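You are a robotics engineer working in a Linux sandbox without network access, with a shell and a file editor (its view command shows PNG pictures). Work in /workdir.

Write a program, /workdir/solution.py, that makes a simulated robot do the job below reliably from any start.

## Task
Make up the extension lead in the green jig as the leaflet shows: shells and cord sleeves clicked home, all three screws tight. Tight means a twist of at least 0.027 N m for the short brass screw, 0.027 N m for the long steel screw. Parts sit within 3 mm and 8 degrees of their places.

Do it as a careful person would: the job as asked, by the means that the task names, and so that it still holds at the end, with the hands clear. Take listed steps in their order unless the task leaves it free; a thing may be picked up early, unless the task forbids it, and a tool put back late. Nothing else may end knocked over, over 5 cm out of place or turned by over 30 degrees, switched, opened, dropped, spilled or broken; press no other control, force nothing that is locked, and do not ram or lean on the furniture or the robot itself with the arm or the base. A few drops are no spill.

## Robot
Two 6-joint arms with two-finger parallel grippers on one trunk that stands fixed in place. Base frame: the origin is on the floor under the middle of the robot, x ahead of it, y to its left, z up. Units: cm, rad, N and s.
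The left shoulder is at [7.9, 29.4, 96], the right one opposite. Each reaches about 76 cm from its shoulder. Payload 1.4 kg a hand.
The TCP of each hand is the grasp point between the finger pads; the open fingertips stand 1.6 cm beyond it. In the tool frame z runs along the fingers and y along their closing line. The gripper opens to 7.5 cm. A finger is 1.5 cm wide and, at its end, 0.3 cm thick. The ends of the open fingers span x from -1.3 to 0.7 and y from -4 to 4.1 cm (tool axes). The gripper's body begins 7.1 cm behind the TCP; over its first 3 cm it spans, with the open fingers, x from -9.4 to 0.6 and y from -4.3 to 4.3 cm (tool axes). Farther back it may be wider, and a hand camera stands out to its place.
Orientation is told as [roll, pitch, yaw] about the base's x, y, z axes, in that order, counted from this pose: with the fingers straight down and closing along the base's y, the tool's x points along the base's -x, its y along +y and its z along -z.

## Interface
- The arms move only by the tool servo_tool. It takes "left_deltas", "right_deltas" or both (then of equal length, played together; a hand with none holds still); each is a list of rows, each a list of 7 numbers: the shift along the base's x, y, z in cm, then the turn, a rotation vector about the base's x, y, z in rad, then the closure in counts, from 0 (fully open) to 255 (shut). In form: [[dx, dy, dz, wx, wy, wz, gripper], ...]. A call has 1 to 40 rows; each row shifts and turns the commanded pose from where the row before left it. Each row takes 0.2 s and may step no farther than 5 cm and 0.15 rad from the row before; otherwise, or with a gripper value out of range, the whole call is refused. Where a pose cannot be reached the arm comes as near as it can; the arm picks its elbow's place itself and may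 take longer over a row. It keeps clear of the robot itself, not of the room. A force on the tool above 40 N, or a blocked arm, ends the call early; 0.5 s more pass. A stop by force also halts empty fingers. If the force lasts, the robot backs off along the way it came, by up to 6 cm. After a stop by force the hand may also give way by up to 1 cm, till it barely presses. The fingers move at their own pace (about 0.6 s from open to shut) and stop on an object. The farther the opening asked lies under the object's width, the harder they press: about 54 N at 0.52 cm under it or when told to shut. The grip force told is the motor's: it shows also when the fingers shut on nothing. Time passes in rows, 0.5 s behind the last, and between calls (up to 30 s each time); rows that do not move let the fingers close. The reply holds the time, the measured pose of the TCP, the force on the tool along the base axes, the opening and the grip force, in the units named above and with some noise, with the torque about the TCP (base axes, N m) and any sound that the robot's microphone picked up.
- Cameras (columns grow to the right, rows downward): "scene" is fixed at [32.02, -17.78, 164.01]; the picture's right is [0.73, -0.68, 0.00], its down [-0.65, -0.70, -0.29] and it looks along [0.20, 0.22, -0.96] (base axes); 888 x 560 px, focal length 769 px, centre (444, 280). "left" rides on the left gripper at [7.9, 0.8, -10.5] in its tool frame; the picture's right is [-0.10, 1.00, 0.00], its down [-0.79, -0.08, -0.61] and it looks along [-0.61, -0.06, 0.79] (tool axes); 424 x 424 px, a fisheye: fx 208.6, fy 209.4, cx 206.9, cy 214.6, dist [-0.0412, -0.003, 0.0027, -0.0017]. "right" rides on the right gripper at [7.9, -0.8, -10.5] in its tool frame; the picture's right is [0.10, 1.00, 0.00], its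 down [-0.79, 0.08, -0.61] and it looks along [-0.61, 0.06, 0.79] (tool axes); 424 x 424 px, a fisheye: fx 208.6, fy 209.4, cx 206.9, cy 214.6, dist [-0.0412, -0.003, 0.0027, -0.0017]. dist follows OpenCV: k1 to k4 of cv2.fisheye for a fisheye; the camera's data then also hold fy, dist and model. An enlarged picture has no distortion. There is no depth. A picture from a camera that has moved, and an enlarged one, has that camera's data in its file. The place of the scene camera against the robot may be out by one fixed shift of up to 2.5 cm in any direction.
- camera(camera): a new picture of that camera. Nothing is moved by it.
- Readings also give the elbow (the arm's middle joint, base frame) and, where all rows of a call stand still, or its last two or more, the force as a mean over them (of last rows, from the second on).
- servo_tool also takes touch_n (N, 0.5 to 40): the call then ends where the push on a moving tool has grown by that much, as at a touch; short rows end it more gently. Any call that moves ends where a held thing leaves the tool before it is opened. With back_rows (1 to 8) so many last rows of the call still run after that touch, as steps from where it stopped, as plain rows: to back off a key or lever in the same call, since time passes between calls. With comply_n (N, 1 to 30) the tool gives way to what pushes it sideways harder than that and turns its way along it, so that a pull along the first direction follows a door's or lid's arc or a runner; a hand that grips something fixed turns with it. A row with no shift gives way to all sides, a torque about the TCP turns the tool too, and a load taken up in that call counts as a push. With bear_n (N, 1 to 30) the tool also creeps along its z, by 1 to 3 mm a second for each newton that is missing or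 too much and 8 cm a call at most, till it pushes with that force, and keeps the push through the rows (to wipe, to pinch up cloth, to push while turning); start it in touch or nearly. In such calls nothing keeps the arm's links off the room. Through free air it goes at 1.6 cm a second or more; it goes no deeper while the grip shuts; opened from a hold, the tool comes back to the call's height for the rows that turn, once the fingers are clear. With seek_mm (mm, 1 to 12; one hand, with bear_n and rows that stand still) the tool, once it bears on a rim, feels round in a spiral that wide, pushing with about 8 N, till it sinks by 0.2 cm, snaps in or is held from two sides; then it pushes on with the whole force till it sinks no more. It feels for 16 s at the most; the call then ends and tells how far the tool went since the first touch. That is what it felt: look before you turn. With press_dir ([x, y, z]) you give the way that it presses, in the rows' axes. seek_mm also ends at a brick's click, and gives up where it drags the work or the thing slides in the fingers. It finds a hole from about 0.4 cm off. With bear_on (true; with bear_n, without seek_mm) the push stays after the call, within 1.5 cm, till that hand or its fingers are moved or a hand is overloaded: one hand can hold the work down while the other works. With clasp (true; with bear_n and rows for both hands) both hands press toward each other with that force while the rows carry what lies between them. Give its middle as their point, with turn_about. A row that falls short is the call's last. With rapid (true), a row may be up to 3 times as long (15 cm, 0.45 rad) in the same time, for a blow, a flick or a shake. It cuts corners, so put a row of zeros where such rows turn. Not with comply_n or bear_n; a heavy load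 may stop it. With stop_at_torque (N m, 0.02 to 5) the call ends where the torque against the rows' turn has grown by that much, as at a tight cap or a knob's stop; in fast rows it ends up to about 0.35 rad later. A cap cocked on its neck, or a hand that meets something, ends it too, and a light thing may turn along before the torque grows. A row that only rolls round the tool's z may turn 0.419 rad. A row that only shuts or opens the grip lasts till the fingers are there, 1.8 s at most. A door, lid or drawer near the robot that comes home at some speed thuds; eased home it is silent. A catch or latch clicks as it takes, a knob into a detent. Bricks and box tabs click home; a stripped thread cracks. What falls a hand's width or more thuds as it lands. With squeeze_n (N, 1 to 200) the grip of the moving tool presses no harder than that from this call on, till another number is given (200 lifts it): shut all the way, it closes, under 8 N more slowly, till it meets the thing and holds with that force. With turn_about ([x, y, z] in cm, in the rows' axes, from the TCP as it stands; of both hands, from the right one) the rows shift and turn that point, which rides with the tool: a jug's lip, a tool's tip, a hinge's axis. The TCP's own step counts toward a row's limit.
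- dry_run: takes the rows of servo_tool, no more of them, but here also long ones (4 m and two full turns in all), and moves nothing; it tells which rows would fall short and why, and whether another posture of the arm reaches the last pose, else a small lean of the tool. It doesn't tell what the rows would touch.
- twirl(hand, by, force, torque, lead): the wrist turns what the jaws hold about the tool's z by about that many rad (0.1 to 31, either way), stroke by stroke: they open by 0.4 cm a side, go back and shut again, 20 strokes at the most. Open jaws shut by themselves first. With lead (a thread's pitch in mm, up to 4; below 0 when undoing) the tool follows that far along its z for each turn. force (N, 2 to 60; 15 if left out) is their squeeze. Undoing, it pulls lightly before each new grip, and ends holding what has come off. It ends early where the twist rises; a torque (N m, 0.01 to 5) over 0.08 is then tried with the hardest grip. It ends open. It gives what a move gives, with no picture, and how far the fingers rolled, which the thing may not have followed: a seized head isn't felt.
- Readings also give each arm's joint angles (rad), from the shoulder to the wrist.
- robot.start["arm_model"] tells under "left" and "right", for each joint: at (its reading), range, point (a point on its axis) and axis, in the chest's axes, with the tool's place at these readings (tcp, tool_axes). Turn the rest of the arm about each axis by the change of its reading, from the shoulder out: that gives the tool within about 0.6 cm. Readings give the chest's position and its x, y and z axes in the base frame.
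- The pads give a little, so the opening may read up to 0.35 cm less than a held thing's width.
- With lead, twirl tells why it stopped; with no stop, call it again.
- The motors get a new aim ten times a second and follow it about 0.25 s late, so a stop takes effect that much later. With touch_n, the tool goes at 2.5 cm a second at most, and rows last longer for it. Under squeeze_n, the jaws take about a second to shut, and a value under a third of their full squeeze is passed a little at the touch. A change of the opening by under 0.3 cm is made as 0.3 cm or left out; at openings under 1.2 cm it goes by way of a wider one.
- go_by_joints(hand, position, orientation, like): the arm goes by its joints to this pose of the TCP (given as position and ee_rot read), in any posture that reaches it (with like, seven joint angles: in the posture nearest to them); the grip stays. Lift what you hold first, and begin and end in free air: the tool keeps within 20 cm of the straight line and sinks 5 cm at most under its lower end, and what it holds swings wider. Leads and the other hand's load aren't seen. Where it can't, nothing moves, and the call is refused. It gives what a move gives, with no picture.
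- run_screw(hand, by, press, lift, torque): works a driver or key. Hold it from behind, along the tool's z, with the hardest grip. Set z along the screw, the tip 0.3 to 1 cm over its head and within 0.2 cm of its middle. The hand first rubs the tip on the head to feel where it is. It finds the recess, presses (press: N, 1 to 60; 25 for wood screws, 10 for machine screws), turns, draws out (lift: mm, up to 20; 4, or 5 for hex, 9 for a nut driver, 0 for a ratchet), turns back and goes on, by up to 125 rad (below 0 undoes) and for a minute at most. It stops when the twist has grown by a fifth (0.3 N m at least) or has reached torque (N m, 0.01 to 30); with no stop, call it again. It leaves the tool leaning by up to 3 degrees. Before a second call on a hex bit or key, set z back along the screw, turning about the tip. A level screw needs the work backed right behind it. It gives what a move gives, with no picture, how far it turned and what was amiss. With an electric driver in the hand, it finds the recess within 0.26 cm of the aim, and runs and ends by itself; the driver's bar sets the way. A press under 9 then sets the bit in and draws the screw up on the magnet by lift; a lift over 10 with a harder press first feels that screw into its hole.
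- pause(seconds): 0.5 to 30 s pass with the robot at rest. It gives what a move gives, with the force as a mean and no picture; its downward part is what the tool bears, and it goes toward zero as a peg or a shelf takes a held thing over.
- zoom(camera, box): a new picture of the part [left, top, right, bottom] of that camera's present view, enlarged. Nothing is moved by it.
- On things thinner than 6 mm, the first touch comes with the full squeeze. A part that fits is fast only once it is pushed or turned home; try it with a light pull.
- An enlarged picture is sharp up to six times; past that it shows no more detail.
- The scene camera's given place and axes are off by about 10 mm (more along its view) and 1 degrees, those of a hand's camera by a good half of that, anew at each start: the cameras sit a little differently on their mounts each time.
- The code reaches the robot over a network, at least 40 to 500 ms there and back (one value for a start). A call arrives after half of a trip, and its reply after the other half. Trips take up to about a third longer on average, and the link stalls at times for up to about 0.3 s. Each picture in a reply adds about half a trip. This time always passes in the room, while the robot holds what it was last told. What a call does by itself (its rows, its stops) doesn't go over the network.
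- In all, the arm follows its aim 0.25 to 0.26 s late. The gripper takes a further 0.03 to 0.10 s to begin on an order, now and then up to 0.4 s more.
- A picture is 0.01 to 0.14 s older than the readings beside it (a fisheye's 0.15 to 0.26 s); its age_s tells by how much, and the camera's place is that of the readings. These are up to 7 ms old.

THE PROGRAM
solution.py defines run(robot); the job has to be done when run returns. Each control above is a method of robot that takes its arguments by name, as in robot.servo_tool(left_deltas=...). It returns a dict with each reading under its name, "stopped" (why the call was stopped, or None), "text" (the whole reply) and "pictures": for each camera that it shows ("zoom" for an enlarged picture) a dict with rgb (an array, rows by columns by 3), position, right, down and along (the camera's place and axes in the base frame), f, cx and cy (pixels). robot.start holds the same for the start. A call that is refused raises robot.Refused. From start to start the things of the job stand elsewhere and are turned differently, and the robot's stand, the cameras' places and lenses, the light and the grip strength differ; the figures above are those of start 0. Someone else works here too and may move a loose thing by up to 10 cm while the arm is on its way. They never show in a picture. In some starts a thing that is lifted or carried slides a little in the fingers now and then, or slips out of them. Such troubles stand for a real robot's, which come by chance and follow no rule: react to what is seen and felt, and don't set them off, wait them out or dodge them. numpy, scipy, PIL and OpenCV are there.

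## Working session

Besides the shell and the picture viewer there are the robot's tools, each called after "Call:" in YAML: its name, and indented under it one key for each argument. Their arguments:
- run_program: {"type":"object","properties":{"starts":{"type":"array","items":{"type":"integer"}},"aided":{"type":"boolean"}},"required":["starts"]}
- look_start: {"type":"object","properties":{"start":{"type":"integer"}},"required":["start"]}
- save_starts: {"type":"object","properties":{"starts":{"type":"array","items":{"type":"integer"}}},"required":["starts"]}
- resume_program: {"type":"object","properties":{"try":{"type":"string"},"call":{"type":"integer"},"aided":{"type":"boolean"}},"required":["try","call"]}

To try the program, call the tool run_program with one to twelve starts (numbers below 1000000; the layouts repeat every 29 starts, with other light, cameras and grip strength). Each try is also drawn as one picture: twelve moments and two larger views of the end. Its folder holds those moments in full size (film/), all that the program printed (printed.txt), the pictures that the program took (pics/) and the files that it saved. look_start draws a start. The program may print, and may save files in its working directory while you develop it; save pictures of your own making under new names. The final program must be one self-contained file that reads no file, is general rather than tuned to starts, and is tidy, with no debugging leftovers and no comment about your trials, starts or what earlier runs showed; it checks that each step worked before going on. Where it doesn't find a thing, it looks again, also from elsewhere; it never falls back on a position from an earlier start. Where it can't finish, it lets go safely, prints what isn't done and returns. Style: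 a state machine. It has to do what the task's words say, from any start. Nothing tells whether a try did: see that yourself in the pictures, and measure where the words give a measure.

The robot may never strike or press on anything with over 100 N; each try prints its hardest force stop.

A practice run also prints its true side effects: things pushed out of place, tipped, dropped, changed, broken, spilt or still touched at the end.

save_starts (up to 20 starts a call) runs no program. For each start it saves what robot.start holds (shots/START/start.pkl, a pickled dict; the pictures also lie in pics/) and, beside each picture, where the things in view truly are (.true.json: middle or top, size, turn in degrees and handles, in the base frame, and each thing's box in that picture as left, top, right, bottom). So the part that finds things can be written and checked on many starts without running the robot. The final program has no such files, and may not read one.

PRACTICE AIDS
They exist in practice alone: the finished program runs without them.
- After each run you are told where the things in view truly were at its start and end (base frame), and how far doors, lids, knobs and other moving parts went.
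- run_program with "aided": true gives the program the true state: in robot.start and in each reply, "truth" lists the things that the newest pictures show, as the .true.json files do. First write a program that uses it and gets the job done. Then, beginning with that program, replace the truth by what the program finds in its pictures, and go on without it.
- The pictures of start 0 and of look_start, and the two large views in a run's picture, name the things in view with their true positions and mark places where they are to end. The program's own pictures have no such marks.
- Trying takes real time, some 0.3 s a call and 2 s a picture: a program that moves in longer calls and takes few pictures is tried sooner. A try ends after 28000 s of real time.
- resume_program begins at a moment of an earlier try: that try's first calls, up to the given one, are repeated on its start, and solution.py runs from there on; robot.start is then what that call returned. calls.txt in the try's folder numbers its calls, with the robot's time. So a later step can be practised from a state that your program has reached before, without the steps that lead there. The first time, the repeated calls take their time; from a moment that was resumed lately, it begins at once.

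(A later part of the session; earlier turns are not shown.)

View /workdir/runs/002_start0/z_leaf.png

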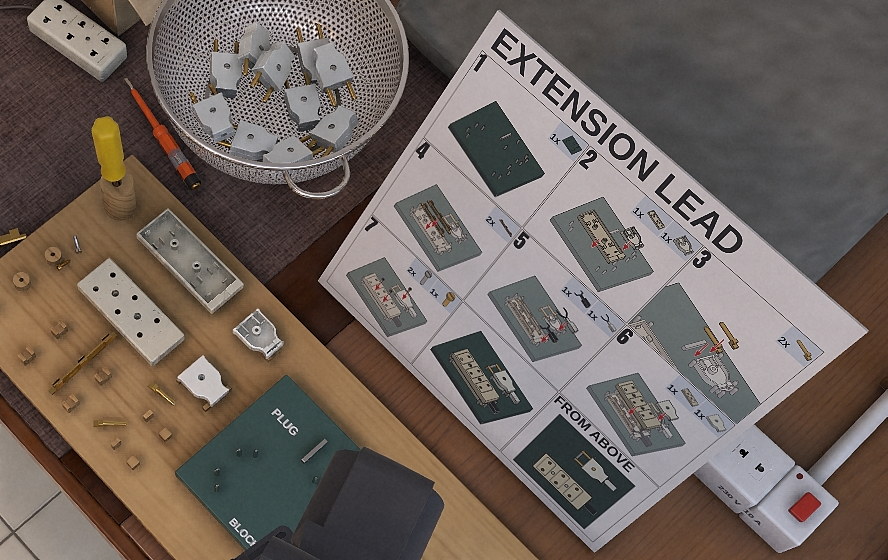

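View /workdir/runs/002_start0/z_parts.png

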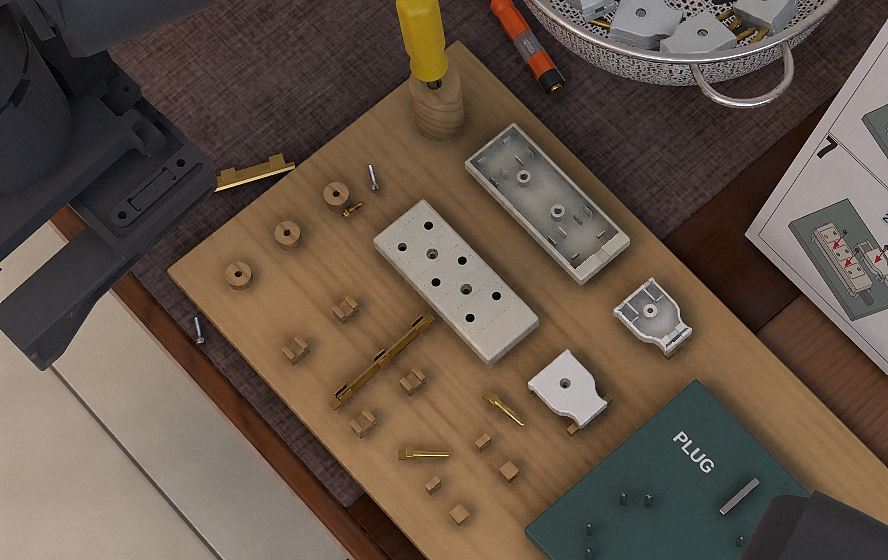

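```bash
cd /workdir; python3 - <<'EOF'
import json,glob
for s in range(20):
    th={}
    print('--- start',s)
    d=json.load(open(f'shots/{s}/pics/000_scene.true.json'))
    for t in d['things']:
        print('  ',t['name'][:24].ljust(24),t['centre'],t.get('yaw'),t.get('tilt'),t.get('foot_top_z'))
EOF
```

```text
--- start 0
   brass prong              [51.5, 6.3, 73.3] 98.0 9 [72.7, 73.8]
   brass contact rail       [49.3, 27.2, 72.2] 156.0 90 [72.0, 72.5]
   brass prong              [46.6, 7.3, 73.3] 139.0 9 [72.7, 73.8]
   brass contact rail       [48.4, 12.8, 73.5] 2.0 0 [73.0, 74.1]
   white lower shell        [60.8, 4.5, 74.0] -90.0 0 [73.6, 74.3]
   cream lower shell        [61.0, 13.5, 74.0] -90.0 0 [73.6, 74.5]
   white upper shell        [54.6, 4.5, 74.0] -90.0 0 [73.6, 74.3]
   cream upper shell        [54.3, 13.5, 73.6] -90.0 0 [73.0, 74.2]
   white cord sleeve        [57.0, -21.1, 74.0] -90.0 0 [73.6, 74.5]
   black cord sleeve        [51.2, -21.6, 74.0] -90.0 0 [73.6, 74.5]
   long steel screw         [55.1, 21.5, 73.2] 63.0 84 [72.8, 73.6]
   long steel screw         [42.3, 21.3, 72.2] 157.0 85 [71.7, 72.7]
   yellow flat screwdriver  [60.1, 21.8, 79.7] -90.0 2 [73.0, 86.4]
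   green jig                [53.8, -7.0, 74.4] -90.0 0 [73.0, 75.8]
   lead work board          [53.8, -10.0, 74.6] -90.0 0 [72.0, 77.2]
   short grey cord          [53.8, -34.6, 73.3] None None None
--- start 1
   brass prong              [49.4, 12.2, 73.3] 104.0 9 [72.7, 73.8]
   brass contact rail       [48.8, 18.5, 74.3] -90.0 0 [73.8, 74.9]
   brass prong              [45.7, 12.9, 73.3] -6.0 9 [72.7, 73.8]
   brass contact rail       [54.1, 24.3, 73.5] 20.0 0 [73.0, 74.1]
   white lower shell        [60.8, 9.5, 74.0] -90.0 0 [73.6, 74.3]
   cream lower shell        [61.0, 18.5, 74.0] -90.0 0 [73.6, 74.5]
   white upper shell        [54.6, 9.5, 74.0] -90.0 0 [73.6, 74.3]
   cream upper shell        [57.1, 34.3, 73.1] 90.0 6 [72.0, 74.2]
   white cord sleeve        [57.0, -16.1, 74.0] -90.0 0 [73.6, 74.5]
   black cord sleeve        [51.2, -16.6, 74.0] -90.0 0 [73.6, 74.5]
   short brass screw        [48.8, 24.6, 73.2] -109.0 82 [72.8, 73.6]
   long steel screw         [46.1, 32.0, 72.2] 13.0 85 [71.7, 72.7]
   green jig                [53.8, -2.0, 74.4] -90.0 0 [73.0, 75.8]
   yellow flat screwdriver  [60.1, 26.8, 79.7] -90.0 2 [73.0, 86.4]
   lead work board          [53.8, -5.0, 74.6] -90.0 0 [72.0, 77.2]
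   short grey cord          [53.8, -29.6, 73.3] None None None
--- start 2
   brass prong              [36.1, 15.5, 72.2] 44.0 90 [71.9, 72.5]
   brass contact rail       [44.7, 16.8, 73.5] 109.0 0 [73.0, 74.1]
   brass prong              [36.5, 11.7, 72.3] 6.0 9 [71.7, 72.8]
   brass contact rail       [40.3, 18.5, 74.3] -90.0 0 [73.8, 74.9]
   white lower shell        [55.8, 9.5, 74.0] -90.0 0 [73.6, 74.3]
   cream lower shell        [56.0, 18.5, 74.0] -90.0 0 [73.6, 74.5]
   white upper shell        [49.6, 9.5, 74.0] -90.0 0 [73.6, 74.3]
   cream upper shell        [49.3, 18.5, 73.6] -90.0 0 [73.0, 74.2]
   white cord sleeve        [52.0, -16.1, 74.0] -90.0 0 [73.6, 74.5]
   black cord sleeve        [46.2, -16.6, 74.0] -90.0 0 [73.6, 74.5]
   long steel screw         [39.2, 29.2, 73.2] 80.0 84 [72.8, 73.6]
   long steel screw         [49.7, 31.8, 72.2] 99.0 84 [71.8, 72.6]
   green jig                [48.8, -2.0, 74.4] -90.0 0 [73.0, 75.8]
   lead work board          [48.8, -5.0, 74.6] -90.0 0 [72.0, 77.2]
   extension cord           [43.2, 58.2, 67.3] None None None
   short grey cord          [48.8, -29.6, 73.3] None None None
--- start 3
   brass prong              [37.3, -1.7, 73.3] 66.0 9 [72.7, 73.8]
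   brass contact rail       [34.1, 21.4, 72.5] 55.0 0 [72.0, 73.1]
   brass prong              [32.1, 1.3, 72.2] 105.0 90 [71.9, 72.5]
   brass contact rail       [45.5, 12.0, 73.5] -78.0 0 [73.0, 74.1]
   white lower shell        [50.8, -5.5, 74.0] -90.0 0 [73.6, 74.3]
   cream lower shell        [51.0, 3.5, 74.0] -90.0 0 [73.6, 74.5]
   white upper shell        [44.6, -5.5, 74.0] -90.0 0 [73.6, 74.3]
   cream upper shell        [44.3, 3.5, 73.6] -90.0 0 [73.0, 74.2]
   white cord sleeve        [47.0, -31.1, 74.0] -90.0 0 [73.6, 74.5]
   black cord sleeve        [41.2, -31.6, 74.0] -90.0 0 [73.6, 74.5]
   long steel screw         [40.4, 1.7, 73.2] -164.0 84 [72.8, 73.6]
   green jig                [43.8, -17.0, 74.4] -90.0 0 [73.0, 75.8]
   lead work board          [43.8, -20.0, 74.6] -90.0 0 [72.0, 77.2]
   yellow flat screwdriver  [50.1, 11.8, 79.7] -90.0 2 [73.0, 86.4]
   short grey cord          [43.8, -44.6, 73.3] None None None
   extension lead leaflet   [67.5, -20.8, 84.4] -90.0 0 [72.0, 96.8]
--- start 4
   brass prong              [31.4, 4.7, 72.2] -56.0 90 [71.9, 72.5]
   brass contact rail       [36.9, 6.6, 73.5] -91.0 0 [73.0, 74.1]
   brass prong              [31.4, -9.3, 72.3] -33.0 9 [71.7, 72.8]
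   brass contact rail       [37.6, 17.2, 72.2] 166.0 90 [72.0, 72.5]
   white lower shell        [50.8, -5.5, 74.0] -90.0 0 [73.6, 74.3]
   cream lower shell        [51.0, 3.5, 74.0] -90.0 0 [73.6, 74.5]
   white upper shell        [44.6, -5.5, 74.0] -90.0 0 [73.6, 74.3]
   cream upper shell        [43.5, 2.9, 73.6] -52.0 0 [73.0, 74.2]
   white cord sleeve        [47.0, -31.1, 74.0] -90.0 0 [73.6, 74.5]
   black cord sleeve        [41.2, -31.6, 74.0] -90.0 0 [73.6, 74.5]
   long steel screw         [34.4, 10.7, 73.2] -153.0 84 [72.8, 73.6]
   green jig                [43.8, -17.0, 74.4] -90.0 0 [73.0, 75.8]
   lead work board          [43.8, -20.0, 74.6] -90.0 0 [72.0, 77.2]
   yellow flat screwdriver  [50.1, 11.8, 79.7] -90.0 2 [73.0, 86.4]
   extension lead leaflet   [66.2, -21.4, 84.4] -88.0 0 [72.0, 96.8]
   short grey cord          [43.8, -44.6, 73.3] None None None
--- start 5
   brass prong              [46.1, -2.4, 73.3] -117.0 9 [72.7, 73.8]
   brass contact rail       [48.5, 17.8, 73.1] 52.0 10 [72.0, 74.1]
   brass prong              [41.4, 0.1, 72.3] -32.0 9 [71.7, 72.8]
   brass contact rail       [42.0, 12.6, 72.2] 85.0 90 [72.0, 72.5]
   white lower shell        [60.8, -5.5, 74.0] -90.0 0 [73.6, 74.3]
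   cream lower shell        [61.0, 3.5, 74.0] -90.0 0 [73.6, 74.5]
   white upper shell        [54.6, -5.5, 74.0] -90.0 0 [73.6, 74.3]
   cream upper shell        [54.3, 3.5, 73.6] -90.0 0 [73.0, 74.2]
   white cord sleeve        [57.0, -31.1, 74.0] -90.0 0 [73.6, 74.5]
   black cord sleeve        [51.2, -31.6, 74.0] -90.0 0 [73.6, 74.5]
   long steel screw         [50.0, 0.5, 73.2] -172.0 84 [72.8, 73.6]
   pliers handle            [59.7, 54.4, 81.0] None None None
   green jig                [53.8, -17.0, 74.4] -90.0 0 [73.0, 75.8]
   steel pliers             [60.2, 53.2, 80.9] -90.0 0 [80.5, 81.3]
   lead work board          [53.8, -20.0, 74.6] -90.0 0 [72.0, 77.2]
   extension cord           [48.2, 43.2, 67.3] None None None
--- start 6
   brass prong              [49.0, 11.7, 73.3] -158.0 9 [72.7, 73.8]
   brass contact rail       [49.5, 27.2, 74.4] -123.0 0 [73.9, 75.0]
   brass prong              [44.8, 2.8, 73.3] -60.0 9 [72.7, 73.8]
   brass contact rail       [55.7, 35.7, 72.5] 84.0 0 [72.0, 73.1]
   white lower shell        [60.8, 9.5, 74.0] -90.0 0 [73.6, 74.3]
   cream lower shell        [61.0, 18.5, 74.0] -90.0 0 [73.6, 74.5]
   white upper shell        [54.6, 9.5, 74.0] -90.0 0 [73.6, 74.3]
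   cream upper shell        [54.3, 18.5, 73.6] -90.0 0 [73.0, 74.2]
   white cord sleeve        [57.0, -16.1, 74.0] -90.0 0 [73.6, 74.5]
   black cord sleeve        [51.2, -16.6, 74.0] -90.0 0 [73.6, 74.5]
   yellow flat screwdriver  [60.1, 26.8, 79.7] -90.0 2 [73.0, 86.4]
   green jig                [53.8, -2.0, 74.4] -90.0 0 [73.0, 75.8]
   lead work board          [53.8, -5.0, 74.6] -90.0 0 [72.0, 77.2]
   short grey cord          [53.8, -29.6, 73.3] None None None
--- start 7
   brass prong              [45.1, 3.6, 73.8] 152.0 19 [73.0, 74.6]
   brass contact rail       [46.4, 11.0, 73.5] 75.0 0 [73.0, 74.1]
   brass prong              [45.1, -1.6, 73.3] -96.0 9 [72.7, 73.8]
   brass contact rail       [43.8, 31.0, 72.5] 37.0 0 [72.0, 73.1]
   white lower shell        [60.8, 4.5, 74.0] -90.0 0 [73.6, 74.3]
   cream lower shell        [61.0, 13.5, 74.0] -90.0 0 [73.6, 74.5]
   white upper shell        [54.6, 4.5, 74.0] -90.0 0 [73.6, 74.3]
   cream upper shell        [54.3, 13.5, 73.6] -90.0 0 [73.0, 74.2]
   white cord sleeve        [57.0, -21.1, 74.0] -90.0 0 [73.6, 74.5]
   black cord sleeve        [51.2, -21.6, 74.0] -90.0 0 [73.6, 74.5]
   short brass screw        [59.0, 32.1, 72.2] -176.0 82 [71.8, 72.6]
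   long steel screw         [43.9, 25.7, 72.2] 144.0 84 [71.8, 72.6]
   long steel screw         [55.2, 29.7, 72.2] -60.0 84 [71.8, 72.6]
   green jig                [53.8, -7.0, 74.4] -90.0 0 [73.0, 75.8]
   lead work board          [53.8, -10.0, 74.6] -90.0 0 [72.0, 77.2]
   yellow flat screwdriver  [60.1, 21.8, 79.7] -90.0 2 [73.0, 86.4]
--- start 8
   brass prong              [37.3, -1.1, 73.3] 70.0 9 [72.7, 73.8]
   brass contact rail       [42.0, 11.7, 73.5] -115.0 0 [73.0, 74.1]
   brass prong              [32.7, -4.7, 72.9] 174.0 27 [72.0, 73.8]
   brass contact rail       [35.3, 8.5, 74.3] -90.0 0 [73.8, 74.9]
   white lower shell        [50.8, -0.5, 74.0] -90.0 0 [73.6, 74.3]
   cream lower shell        [51.0, 8.5, 74.0] -90.0 0 [73.6, 74.5]
   white upper shell        [44.6, -0.5, 74.0] -90.0 0 [73.6, 74.3]
   cream upper shell        [36.6, 35.2, 72.6] -64.0 0 [72.0, 73.2]
   white cord sleeve        [47.0, -26.1, 74.0] -90.0 0 [73.6, 74.5]
   black cord sleeve        [41.2, -26.6, 74.0] -90.0 0 [73.6, 74.5]
   long steel screw         [46.7, 9.9, 73.2] -123.0 84 [72.8, 73.6]
   long steel screw         [38.5, 9.8, 73.2] -76.0 84 [72.8, 73.6]
   yellow flat screwdriver  [50.1, 16.8, 79.7] -90.0 2 [73.0, 86.4]
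   green jig                [43.8, -12.0, 74.4] -90.0 0 [73.0, 75.8]
   lead work board          [43.8, -15.0, 74.6] -90.0 0 [72.0, 77.2]
   short grey cord          [43.8, -39.6, 73.3] None None None
--- start 9
   brass prong              [41.7, 2.9, 72.3] 133.0 9 [71.7, 72.8]
   brass contact rail       [53.1, 25.3, 73.5] -128.0 0 [73.0, 74.1]
   brass prong              [62.9, 5.9, 73.3] 174.0 9 [72.7, 73.8]
   brass contact rail       [45.3, 18.5, 74.3] -90.0 0 [73.8, 74.9]
   white lower shell        [60.8, 9.5, 74.0] -90.0 0 [73.6, 74.3]
   cream lower shell        [61.0, 18.5, 74.0] -90.0 0 [73.6, 74.5]
   white upper shell        [54.6, 9.5, 74.0] -90.0 0 [73.6, 74.3]
   cream upper shell        [49.7, 31.8, 73.2] 166.0 12 [72.0, 74.4]
   white cord sleeve        [57.0, -16.1, 74.0] -90.0 0 [73.6, 74.5]
   black cord sleeve        [51.2, -16.6, 74.0] -90.0 0 [73.6, 74.5]
   short brass screw        [47.0, 15.7, 73.2] 148.0 82 [72.8, 73.6]
   long steel screw         [43.3, 19.5, 73.2] 106.0 81 [72.7, 73.6]
   long steel screw         [50.6, 19.0, 73.2] -112.0 84 [72.8, 73.6]
   yellow flat screwdriver  [60.1, 26.8, 79.7] -90.0 2 [73.0, 86.4]
   green jig                [53.8, -2.0, 74.4] -90.0 0 [73.0, 75.8]
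   lead work board          [53.8, -5.0, 74.6] -90.0 0 [72.0, 77.2]
--- start 10
   brass prong              [39.0, 4.7, 73.3] -122.0 9 [72.7, 73.8]
   brass contact rail       [44.3, 35.7, 72.5] -88.0 0 [72.0, 73.1]
   brass prong              [36.9, 25.2, 72.3] -70.0 9 [71.7, 72.8]
   brass contact rail       [44.4, 26.5, 74.4] -170.0 0 [73.9, 75.0]
   white lower shell        [55.8, 9.5, 74.0] -90.0 0 [73.6, 74.3]
   cream lower shell        [56.0, 18.5, 74.0] -90.0 0 [73.6, 74.5]
   white upper shell        [49.6, 9.5, 74.0] -90.0 0 [73.6, 74.3]
   cream upper shell        [49.3, 18.5, 73.6] -90.0 0 [73.0, 74.2]
   white cord sleeve        [52.0, -16.1, 74.0] -90.0 0 [73.6, 74.5]
   black cord sleeve        [46.2, -16.6, 74.0] -90.0 0 [73.6, 74.5]
   long steel screw         [45.5, 22.9, 73.2] -77.0 84 [72.8, 73.6]
   green jig                [48.8, -2.0, 74.4] -90.0 0 [73.0, 75.8]
   lead work board          [48.8, -5.0, 74.6] -90.0 0 [72.0, 77.2]
   short grey cord          [48.8, -29.6, 73.3] None None None
   extension cord           [43.2, 58.2, 67.3] None None None
   pliers handle            [54.7, 69.4, 81.0] None None None
--- start 11
   brass prong              [55.7, -1.1, 73.3] 134.0 9 [72.7, 73.8]
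   brass contact rail       [56.7, 8.6, 73.5] -96.0 0 [73.0, 74.1]
   brass prong              [42.4, 16.3, 72.3] -48.0 9 [71.7, 72.8]
   brass contact rail       [47.0, 0.8, 73.5] 138.0 0 [73.0, 74.1]
   white lower shell        [60.8, -5.5, 74.0] -90.0 0 [73.6, 74.3]
   cream lower shell        [61.0, 3.5, 74.0] -90.0 0 [73.6, 74.5]
   white upper shell        [54.6, -5.5, 74.0] -90.0 0 [73.6, 74.3]
   cream upper shell        [52.9, 23.3, 72.6] -151.0 0 [72.0, 73.2]
   white cord sleeve        [57.0, -31.1, 74.0] -90.0 0 [73.6, 74.5]
   black cord sleeve        [51.2, -31.6, 74.0] -90.0 0 [73.6, 74.5]
   long steel screw         [46.4, 13.6, 73.2] -49.0 84 [72.8, 73.6]
   pliers handle            [59.7, 54.4, 81.0] None None None
   steel pliers             [60.2, 53.2, 80.9] -90.0 0 [80.5, 81.3]
   extension cord           [48.2, 43.2, 67.3] None None None
   black screwdriver        [61.6, 62.0, 81.4] 95.0 91 [80.3, 82.4]
   insulating tape roll     [66.4, 57.1, 81.4] -70.0 0 [80.5, 82.3]
--- start 12
   brass prong              [42.6, -3.2, 72.3] 98.0 9 [71.7, 72.8]
   brass contact rail       [46.0, 14.5, 73.5] -176.0 0 [73.0, 74.1]
   brass prong              [46.3, -0.5, 73.8] 112.0 40 [72.7, 75.0]
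   brass contact rail       [47.1, 26.1, 72.5] 115.0 0 [72.0, 73.1]
   white lower shell        [60.8, -0.5, 74.0] -90.0 0 [73.6, 74.3]
   cream lower shell        [61.0, 8.5, 74.0] -90.0 0 [73.6, 74.5]
   white upper shell        [54.6, -0.5, 74.0] -90.0 0 [73.6, 74.3]
   cream upper shell        [54.3, 8.5, 73.6] -90.0 0 [73.0, 74.2]
   white cord sleeve        [57.0, -26.1, 74.0] -90.0 0 [73.6, 74.5]
   black cord sleeve        [51.2, -26.6, 74.0] -90.0 0 [73.6, 74.5]
   short brass screw        [57.2, 15.9, 73.2] -159.0 82 [72.8, 73.6]
   long steel screw         [53.8, 22.1, 72.2] 135.0 84 [71.8, 72.6]
   long steel screw         [57.6, 29.3, 72.2] 101.0 84 [71.8, 72.6]
   yellow flat screwdriver  [60.1, 16.8, 79.7] -90.0 2 [73.0, 86.4]
   green jig                [53.8, -12.0, 74.4] -90.0 0 [73.0, 75.8]
   lead work board          [53.8, -15.0, 74.6] -90.0 0 [72.0, 77.2]
--- start 13
   brass prong              [52.1, 3.1, 73.3] 13.0 9 [72.7, 73.8]
   brass contact rail       [46.1, 21.7, 72.9] 117.0 95 [71.9, 73.8]
   brass contact rail       [52.8, 27.1, 72.5] 12.0 0 [72.0, 73.1]
   white lower shell        [60.8, -0.5, 74.0] -90.0 0 [73.6, 74.3]
   cream lower shell        [61.0, 8.5, 74.0] -90.0 0 [73.6, 74.5]
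   white upper shell        [54.6, -0.5, 74.0] -90.0 0 [73.6, 74.3]
   cream upper shell        [51.5, 29.1, 72.6] 11.0 0 [72.0, 73.2]
   white cord sleeve        [57.0, -26.1, 74.0] -90.0 0 [73.6, 74.5]
   black cord sleeve        [51.2, -26.6, 74.0] -90.0 0 [73.6, 74.5]
   short brass screw        [52.2, 7.8, 73.2] 160.0 82 [72.8, 73.6]
   long steel screw         [54.4, 6.0, 73.2] -65.0 84 [72.8, 73.6]
   yellow flat screwdriver  [60.1, 16.8, 79.7] -90.0 2 [73.0, 86.4]
   green jig                [53.8, -12.0, 74.4] -90.0 0 [73.0, 75.8]
   lead work board          [53.8, -15.0, 74.6] -90.0 0 [72.0, 77.2]
   orange tester screwdrive [68.0, 20.1, 72.6] -12.0 90 [71.7, 73.5]
   short grey cord          [53.8, -39.6, 73.3] None None None
--- start 14
   brass contact rail       [48.8, 3.5, 74.3] -90.0 0 [73.8, 74.9]
   brass prong              [42.1, -1.8, 72.4] 72.0 179 [72.0, 72.7]
   brass contact rail       [46.5, 21.5, 72.5] -29.0 0 [72.0, 73.1]
   white lower shell        [60.8, -5.5, 74.0] -90.0 0 [73.6, 74.3]
   cream lower shell        [61.0, 3.5, 74.0] -90.0 0 [73.6, 74.5]
   white upper shell        [54.6, -5.5, 74.0] -90.0 0 [73.6, 74.3]
   cream upper shell        [54.3, 3.5, 73.6] -90.0 0 [73.0, 74.2]
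   white cord sleeve        [57.0, -31.1, 74.0] -90.0 0 [73.6, 74.5]
   black cord sleeve        [51.2, -31.6, 74.0] -90.0 0 [73.6, 74.5]
   green jig                [53.8, -17.0, 74.4] -90.0 0 [73.0, 75.8]
   lead work board          [53.8, -20.0, 74.6] -90.0 0 [72.0, 77.2]
   short grey cord          [53.8, -44.6, 73.3] None None None
   pliers handle            [59.7, 54.4, 81.0] None None None
   extension cord           [48.2, 43.2, 67.3] None None None
   steel pliers             [60.2, 53.2, 80.9] -90.0 0 [80.5, 81.3]
   yellow flat screwdriver  [60.1, 11.8, 79.7] -90.0 2 [73.0, 86.4]
--- start 15
   brass prong              [31.5, -16.1, 72.3] -69.0 9 [71.7, 72.8]
   brass contact rail       [36.2, 6.1, 73.5] 89.0 0 [73.0, 74.1]
   brass prong              [31.9, 2.7, 72.3] 150.0 9 [71.7, 72.8]
   brass contact rail       [36.8, 19.9, 72.5] 164.0 0 [72.0, 73.1]
   white lower shell        [50.8, -5.5, 74.0] -90.0 0 [73.6, 74.3]
   cream lower shell        [51.0, 3.5, 74.0] -90.0 0 [73.6, 74.5]
   white upper shell        [44.6, -5.5, 74.0] -90.0 0 [73.6, 74.3]
   cream upper shell        [44.2, 21.0, 72.6] -43.0 0 [72.0, 73.2]
   white cord sleeve        [47.0, -31.1, 74.0] -90.0 0 [73.6, 74.5]
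   black cord sleeve        [41.2, -31.6, 74.0] -90.0 0 [73.6, 74.5]
   long steel screw         [45.0, 2.6, 73.2] -145.0 84 [72.8, 73.6]
   long steel screw         [44.0, 6.2, 73.2] -162.0 84 [72.8, 73.6]
   pliers handle            [49.7, 54.4, 81.0] None None None
   steel pliers             [50.2, 53.2, 80.9] -90.0 0 [80.5, 81.3]
   insulating tape roll     [56.4, 57.1, 81.4] -70.0 0 [80.5, 82.3]
   black screwdriver        [51.6, 62.0, 81.4] 95.0 91 [80.3, 82.4]
--- start 16
   brass prong              [41.6, 7.1, 72.3] 80.0 9 [71.7, 72.8]
   brass contact rail       [50.5, 41.3, 72.5] 35.0 0 [72.0, 73.1]
   brass prong              [49.8, 17.5, 73.3] 119.0 9 [72.7, 73.8]
   brass contact rail       [50.3, 28.7, 73.5] 12.0 0 [73.0, 74.1]
   white lower shell        [60.8, 14.5, 74.0] -90.0 0 [73.6, 74.3]
   cream lower shell        [61.0, 23.5, 74.0] -90.0 0 [73.6, 74.5]
   white upper shell        [54.6, 14.5, 74.0] -90.0 0 [73.6, 74.3]
   cream upper shell        [54.3, 23.5, 73.6] -90.0 0 [73.0, 74.2]
   white cord sleeve        [57.0, -11.1, 74.0] -90.0 0 [73.6, 74.5]
   black cord sleeve        [51.2, -11.6, 74.0] -90.0 0 [73.6, 74.5]
   short brass screw        [57.2, 37.9, 72.2] 62.0 82 [71.8, 72.6]
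   long steel screw         [48.5, 47.1, 72.2] -30.0 84 [71.8, 72.6]
   long steel screw         [50.7, 25.2, 73.2] -133.0 84 [72.8, 73.6]
   yellow flat screwdriver  [60.1, 31.8, 79.7] -90.0 2 [73.0, 86.4]
   green jig                [53.8, 3.0, 74.4] -90.0 0 [73.0, 75.8]
   lead work board          [53.8, 0.0, 74.6] -90.0 0 [72.0, 77.2]
--- start 17
   brass prong              [45.1, 6.4, 73.3] 176.0 9 [72.7, 73.8]
   brass contact rail       [45.0, 19.2, 73.5] -44.0 0 [73.0, 74.1]
   brass prong              [42.1, 11.1, 72.2] 80.0 90 [71.9, 72.5]
   brass contact rail       [50.0, 33.9, 72.5] 101.0 0 [72.0, 73.1]
   white lower shell        [60.8, 9.5, 74.0] -90.0 0 [73.6, 74.3]
   cream lower shell        [61.0, 18.5, 74.0] -90.0 0 [73.6, 74.5]
   white upper shell        [54.6, 9.5, 74.0] -90.0 0 [73.6, 74.3]
   cream upper shell        [54.3, 18.5, 73.6] -90.0 0 [73.0, 74.2]
   white cord sleeve        [57.0, -16.1, 74.0] -90.0 0 [73.6, 74.5]
   black cord sleeve        [51.2, -16.6, 74.0] -90.0 0 [73.6, 74.5]
   short brass screw        [55.4, 26.9, 73.2] -113.0 82 [72.8, 73.6]
   long steel screw         [44.0, 24.2, 73.2] -19.0 84 [72.8, 73.6]
   long steel screw         [49.9, 24.5, 73.2] 50.0 84 [72.8, 73.6]
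   yellow flat screwdriver  [60.1, 26.8, 79.7] -90.0 2 [73.0, 86.4]
   green jig                [53.8, -2.0, 74.4] -90.0 0 [73.0, 75.8]
   lead work board          [53.8, -5.0, 74.6] -90.0 0 [72.0, 77.2]
--- start 18
   brass prong              [44.6, 3.2, 73.3] 165.0 9 [72.7, 73.8]
   brass contact rail       [45.4, 26.4, 72.5] 180.0 0 [72.0, 73.1]
   brass prong              [40.6, 1.0, 74.2] -137.0 0 [73.8, 74.5]
   brass contact rail       [40.3, 8.5, 74.3] -90.0 0 [73.8, 74.9]
   white lower shell        [55.8, -0.5, 74.0] -90.0 0 [73.6, 74.3]
   cream lower shell        [56.0, 8.5, 74.0] -90.0 0 [73.6, 74.5]
   white upper shell        [49.6, -0.5, 74.0] -90.0 0 [73.6, 74.3]
   cream upper shell        [49.3, 8.5, 73.6] -90.0 0 [73.0, 74.2]
   white cord sleeve        [52.0, -26.1, 74.0] -90.0 0 [73.6, 74.5]
   black cord sleeve        [46.2, -26.6, 74.0] -90.0 0 [73.6, 74.5]
   short brass screw        [44.6, 11.8, 73.2] 7.0 82 [72.8, 73.6]
   long steel screw         [41.4, 13.8, 73.2] -98.0 84 [72.8, 73.6]
   long steel screw         [43.1, 17.4, 73.2] -68.0 84 [72.8, 73.6]
   green jig                [48.8, -12.0, 74.4] -90.0 0 [73.0, 75.8]
   lead work board          [48.8, -15.0, 74.6] -90.0 0 [72.0, 77.2]
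   yellow flat screwdriver  [55.1, 16.8, 79.7] -90.0 2 [73.0, 86.4]
--- start 19
   brass prong              [45.2, 3.4, 73.3] 50.0 9 [72.7, 73.8]
   brass contact rail       [50.9, 22.0, 72.2] 0.0 90 [72.0, 72.5]
   brass prong              [38.5, -4.5, 73.3] -93.0 9 [72.7, 73.8]
   brass contact rail       [42.0, 6.7, 73.5] -100.0 0 [73.0, 74.1]
   white lower shell        [55.8, -0.5, 74.0] -90.0 0 [73.6, 74.3]
   cream lower shell        [56.0, 8.5, 74.0] -90.0 0 [73.6, 74.5]
   white upper shell        [49.6, -0.5, 74.0] -90.0 0 [73.6, 74.3]
   cream upper shell        [49.3, 8.5, 73.6] -90.0 0 [73.0, 74.2]
   white cord sleeve        [52.0, -26.1, 74.0] -90.0 0 [73.6, 74.5]
   black cord sleeve        [46.2, -26.6, 74.0] -90.0 0 [73.6, 74.5]
   long steel screw         [52.4, 39.2, 72.2] -73.0 84 [71.8, 72.6]
   long steel screw         [40.8, 25.8, 72.2] 131.0 84 [71.8, 72.6]
   pliers handle            [54.7, 59.4, 81.0] None None None
   steel pliers             [55.2, 58.2, 80.9] -90.0 0 [80.5, 81.3]
   extension cord           [43.2, 48.2, 67.3] None None None
   green jig                [48.8, -12.0, 74.4] -90.0 0 [73.0, 75.8]
```

```bash
cd /workdir; python3 - <<'EOF'
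from PIL import Image
for k in range(2):
    W=Image.new('RGB',(888*2,560*3))
    for i in range(6):
        im=Image.open(f'shots/{1+k*6+i}/pics/000_scene.png')
        W.paste(im,((i%2)*888,(i//2)*560))
    W.save(f'pics/m{k}.png')
EOF
```

```text
(no output)
```

View /workdir/pics/m0.png

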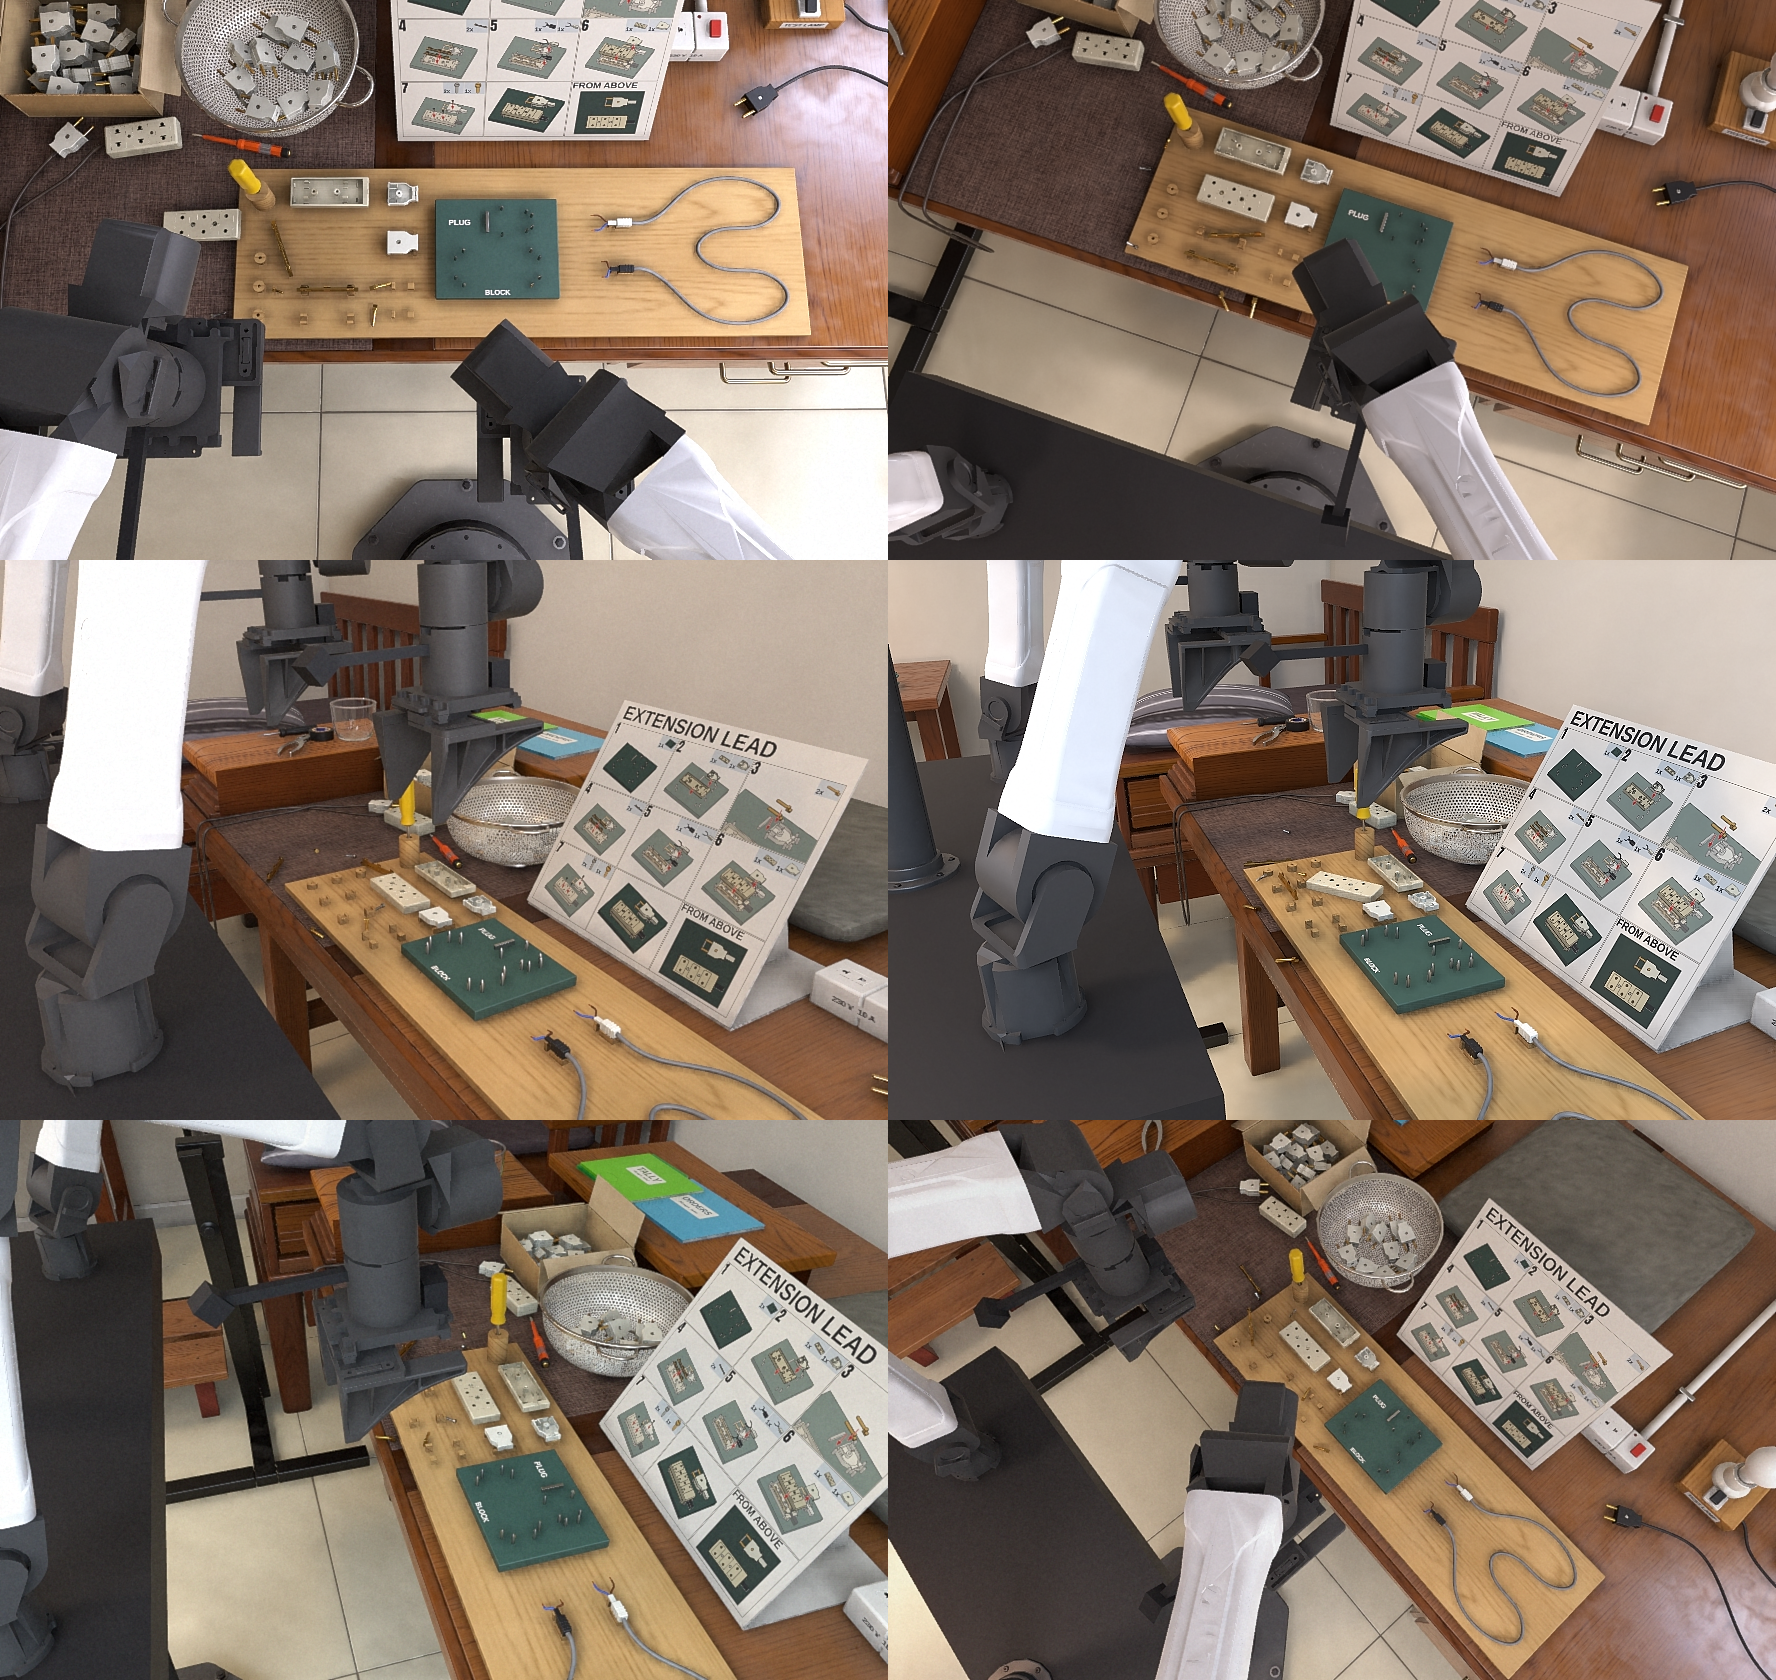

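View /workdir/runs/002_start0/film.png

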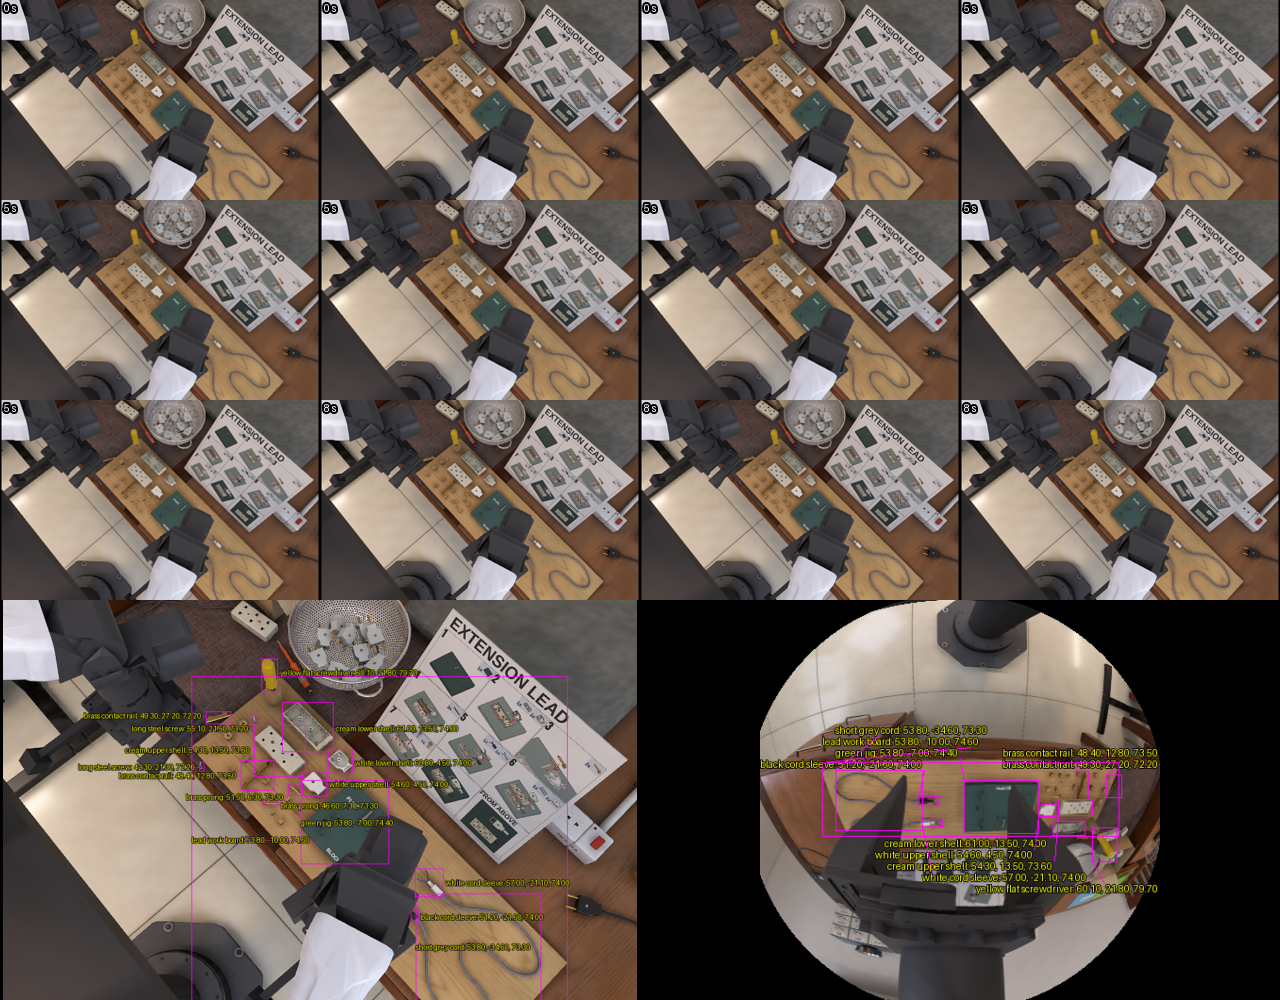

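```bash
cd /workdir; cat > solution.py <<'EOF'
import numpy as np
from PIL import Image
def run(robot):
    # start 3 leaflet panels
    cs={'1':(632,205),'2':(700,222),'3':(785,255),'4':(605,262),'5':(670,292),'6':(745,322),'7':(568,322),'8':(635,355),'9':(700,405),
       'jig1':(450,400),'jig2':(520,400),'sh1':(460,330),'sh2':(400,335),'h1':(345,350),'sl':(580,475),'sd':(410,270)}
    for k,(x,y) in cs.items():
        b=[x-74,y-46,x+74,y+47]
        r=robot.zoom(camera='scene',box=b)
        p=r['pictures']['zoom']
        Image.fromarray(p['rgb']).save('z_%s.png'%k)
    print(r['text'])
EOF
```

```text
(no output)
```

Call:
run_program:
  starts: [3]

```text
start 3: the program ran to its end; ended at 9 s after 16 calls; force stops 0; side effects: none; picture: runs/003_start3/film.png
truly, at the start (base frame, cm): brass prong middle [37.3, -1.7, 73.3], turned 66.0 degrees; brass contact rail middle [34.1, 21.4, 72.5], turned 55.0 degrees; brass prong middle [32.1, 1.3, 72.2], turned 105.0 degrees; brass contact rail middle [45.5, 12.0, 73.5], turned -78.0 degrees; white lower shell middle [50.8, -5.5, 74.0], turned -90.0 degrees; cream lower shell middle [51.0, 3.5, 74.0], turned -90.0 degrees; white upper shell middle [44.6, -5.5, 74.0], turned -90.0 degrees; cream upper shell middle [44.3, 3.5, 73.6], turned -90.0 degrees; white cord sleeve middle [47.0, -31.1, 74.0], turned -90.0 degrees; black cord sleeve middle [41.2, -31.6, 74.0], turned -90.0 degrees; long steel screw middle [40.4, 1.7, 73.2], turned -164.0 degrees; green jig middle [43.8, -17.0, 74.4], turned -90.0 degrees; lead work board middle [43.8, -20.0, 74.6], turned -90.0 degrees; yellow flat screwdriver middle [50.1, 11.8, 79.7], turned -90.0 degrees; short grey cord middle [43.8, -44.6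, 73.3]; extension lead leaflet middle [67.5, -20.8, 84.4], turned -90.0 degrees
truly, at the end (base frame, cm): brass prong middle [37.3, -1.7, 73.3], turned 66.0 degrees; brass contact rail middle [34.1, 21.4, 72.5], turned 55.0 degrees; brass prong middle [32.1, 1.3, 72.2], turned 105.0 degrees; brass contact rail middle [45.5, 12.0, 73.5], turned -78.0 degrees; white lower shell middle [50.8, -5.5, 74.0], turned -90.0 degrees; cream lower shell middle [51.0, 3.5, 74.0], turned -90.0 degrees; white upper shell middle [44.6, -5.5, 74.0], turned -90.0 degrees; cream upper shell middle [44.3, 3.5, 73.6], turned -90.0 degrees; white cord sleeve middle [47.0, -31.1, 74.0], turned -90.0 degrees; black cord sleeve middle [41.2, -31.6, 74.0], turned -90.0 degrees; long steel screw middle [40.4, 1.7, 73.2], turned -164.0 degrees; long steel screw middle [45.3, 20.7, 72.2], turned 121.0 degrees; green jig middle [43.8, -17.0, 74.4], turned -90.0 degrees; lead work board middle [43.8, -20.0, 74.6], turned -90.0 degrees; yellow flat screwdriver middle [50.1, 11.8, 79.7], turned -90.0 degrees; short grey cord middle [43.8, -44.6, 73.3]
6.00 times; it has an f, cx and cy of its own
```

```bash
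cd /workdir; cat > mont.py <<'EOF'
import sys
from PIL import Image
def mont(files,out,cols=2,scale=1.0):
    ims=[Image.open(f).convert('RGB') for f in files]
    w=int(max(i.width for i in ims)*scale);h=int(max(i.height for i in ims)*scale)
    rows=(len(ims)+cols-1)//cols
    W=Image.new('RGB',(w*cols,h*rows))
    for i,im in enumerate(ims):
        if scale!=1: im=im.resize((int(im.width*scale),int(im.height*scale)),Image.LANCZOS)
        W.paste(im,((i%cols)*w,(i//cols)*h))
    W.save(out)
if __name__=='__main__':
    mont(sys.argv[4:],sys.argv[1],int(sys.argv[2]),float(sys.argv[3]))
EOF
R=runs/003_start3; python3 mont.py pics/a.png 2 1 $R/z_2.png $R/z_3.png $R/z_4.png $R/z_5.png;  python3 mont.py pics/b.png 2 1 $R/z_6.png $R/z_7.png $R/z_8.png $R/z_9.png; python3 mont.py pics/c.png 2 1 $R/z_jig1.png $R/z_jig2.png $R/z_sh1.png $R/z_h1.png $R/z_sl.png $R/z_sd.png
```

```text
(no output)
```

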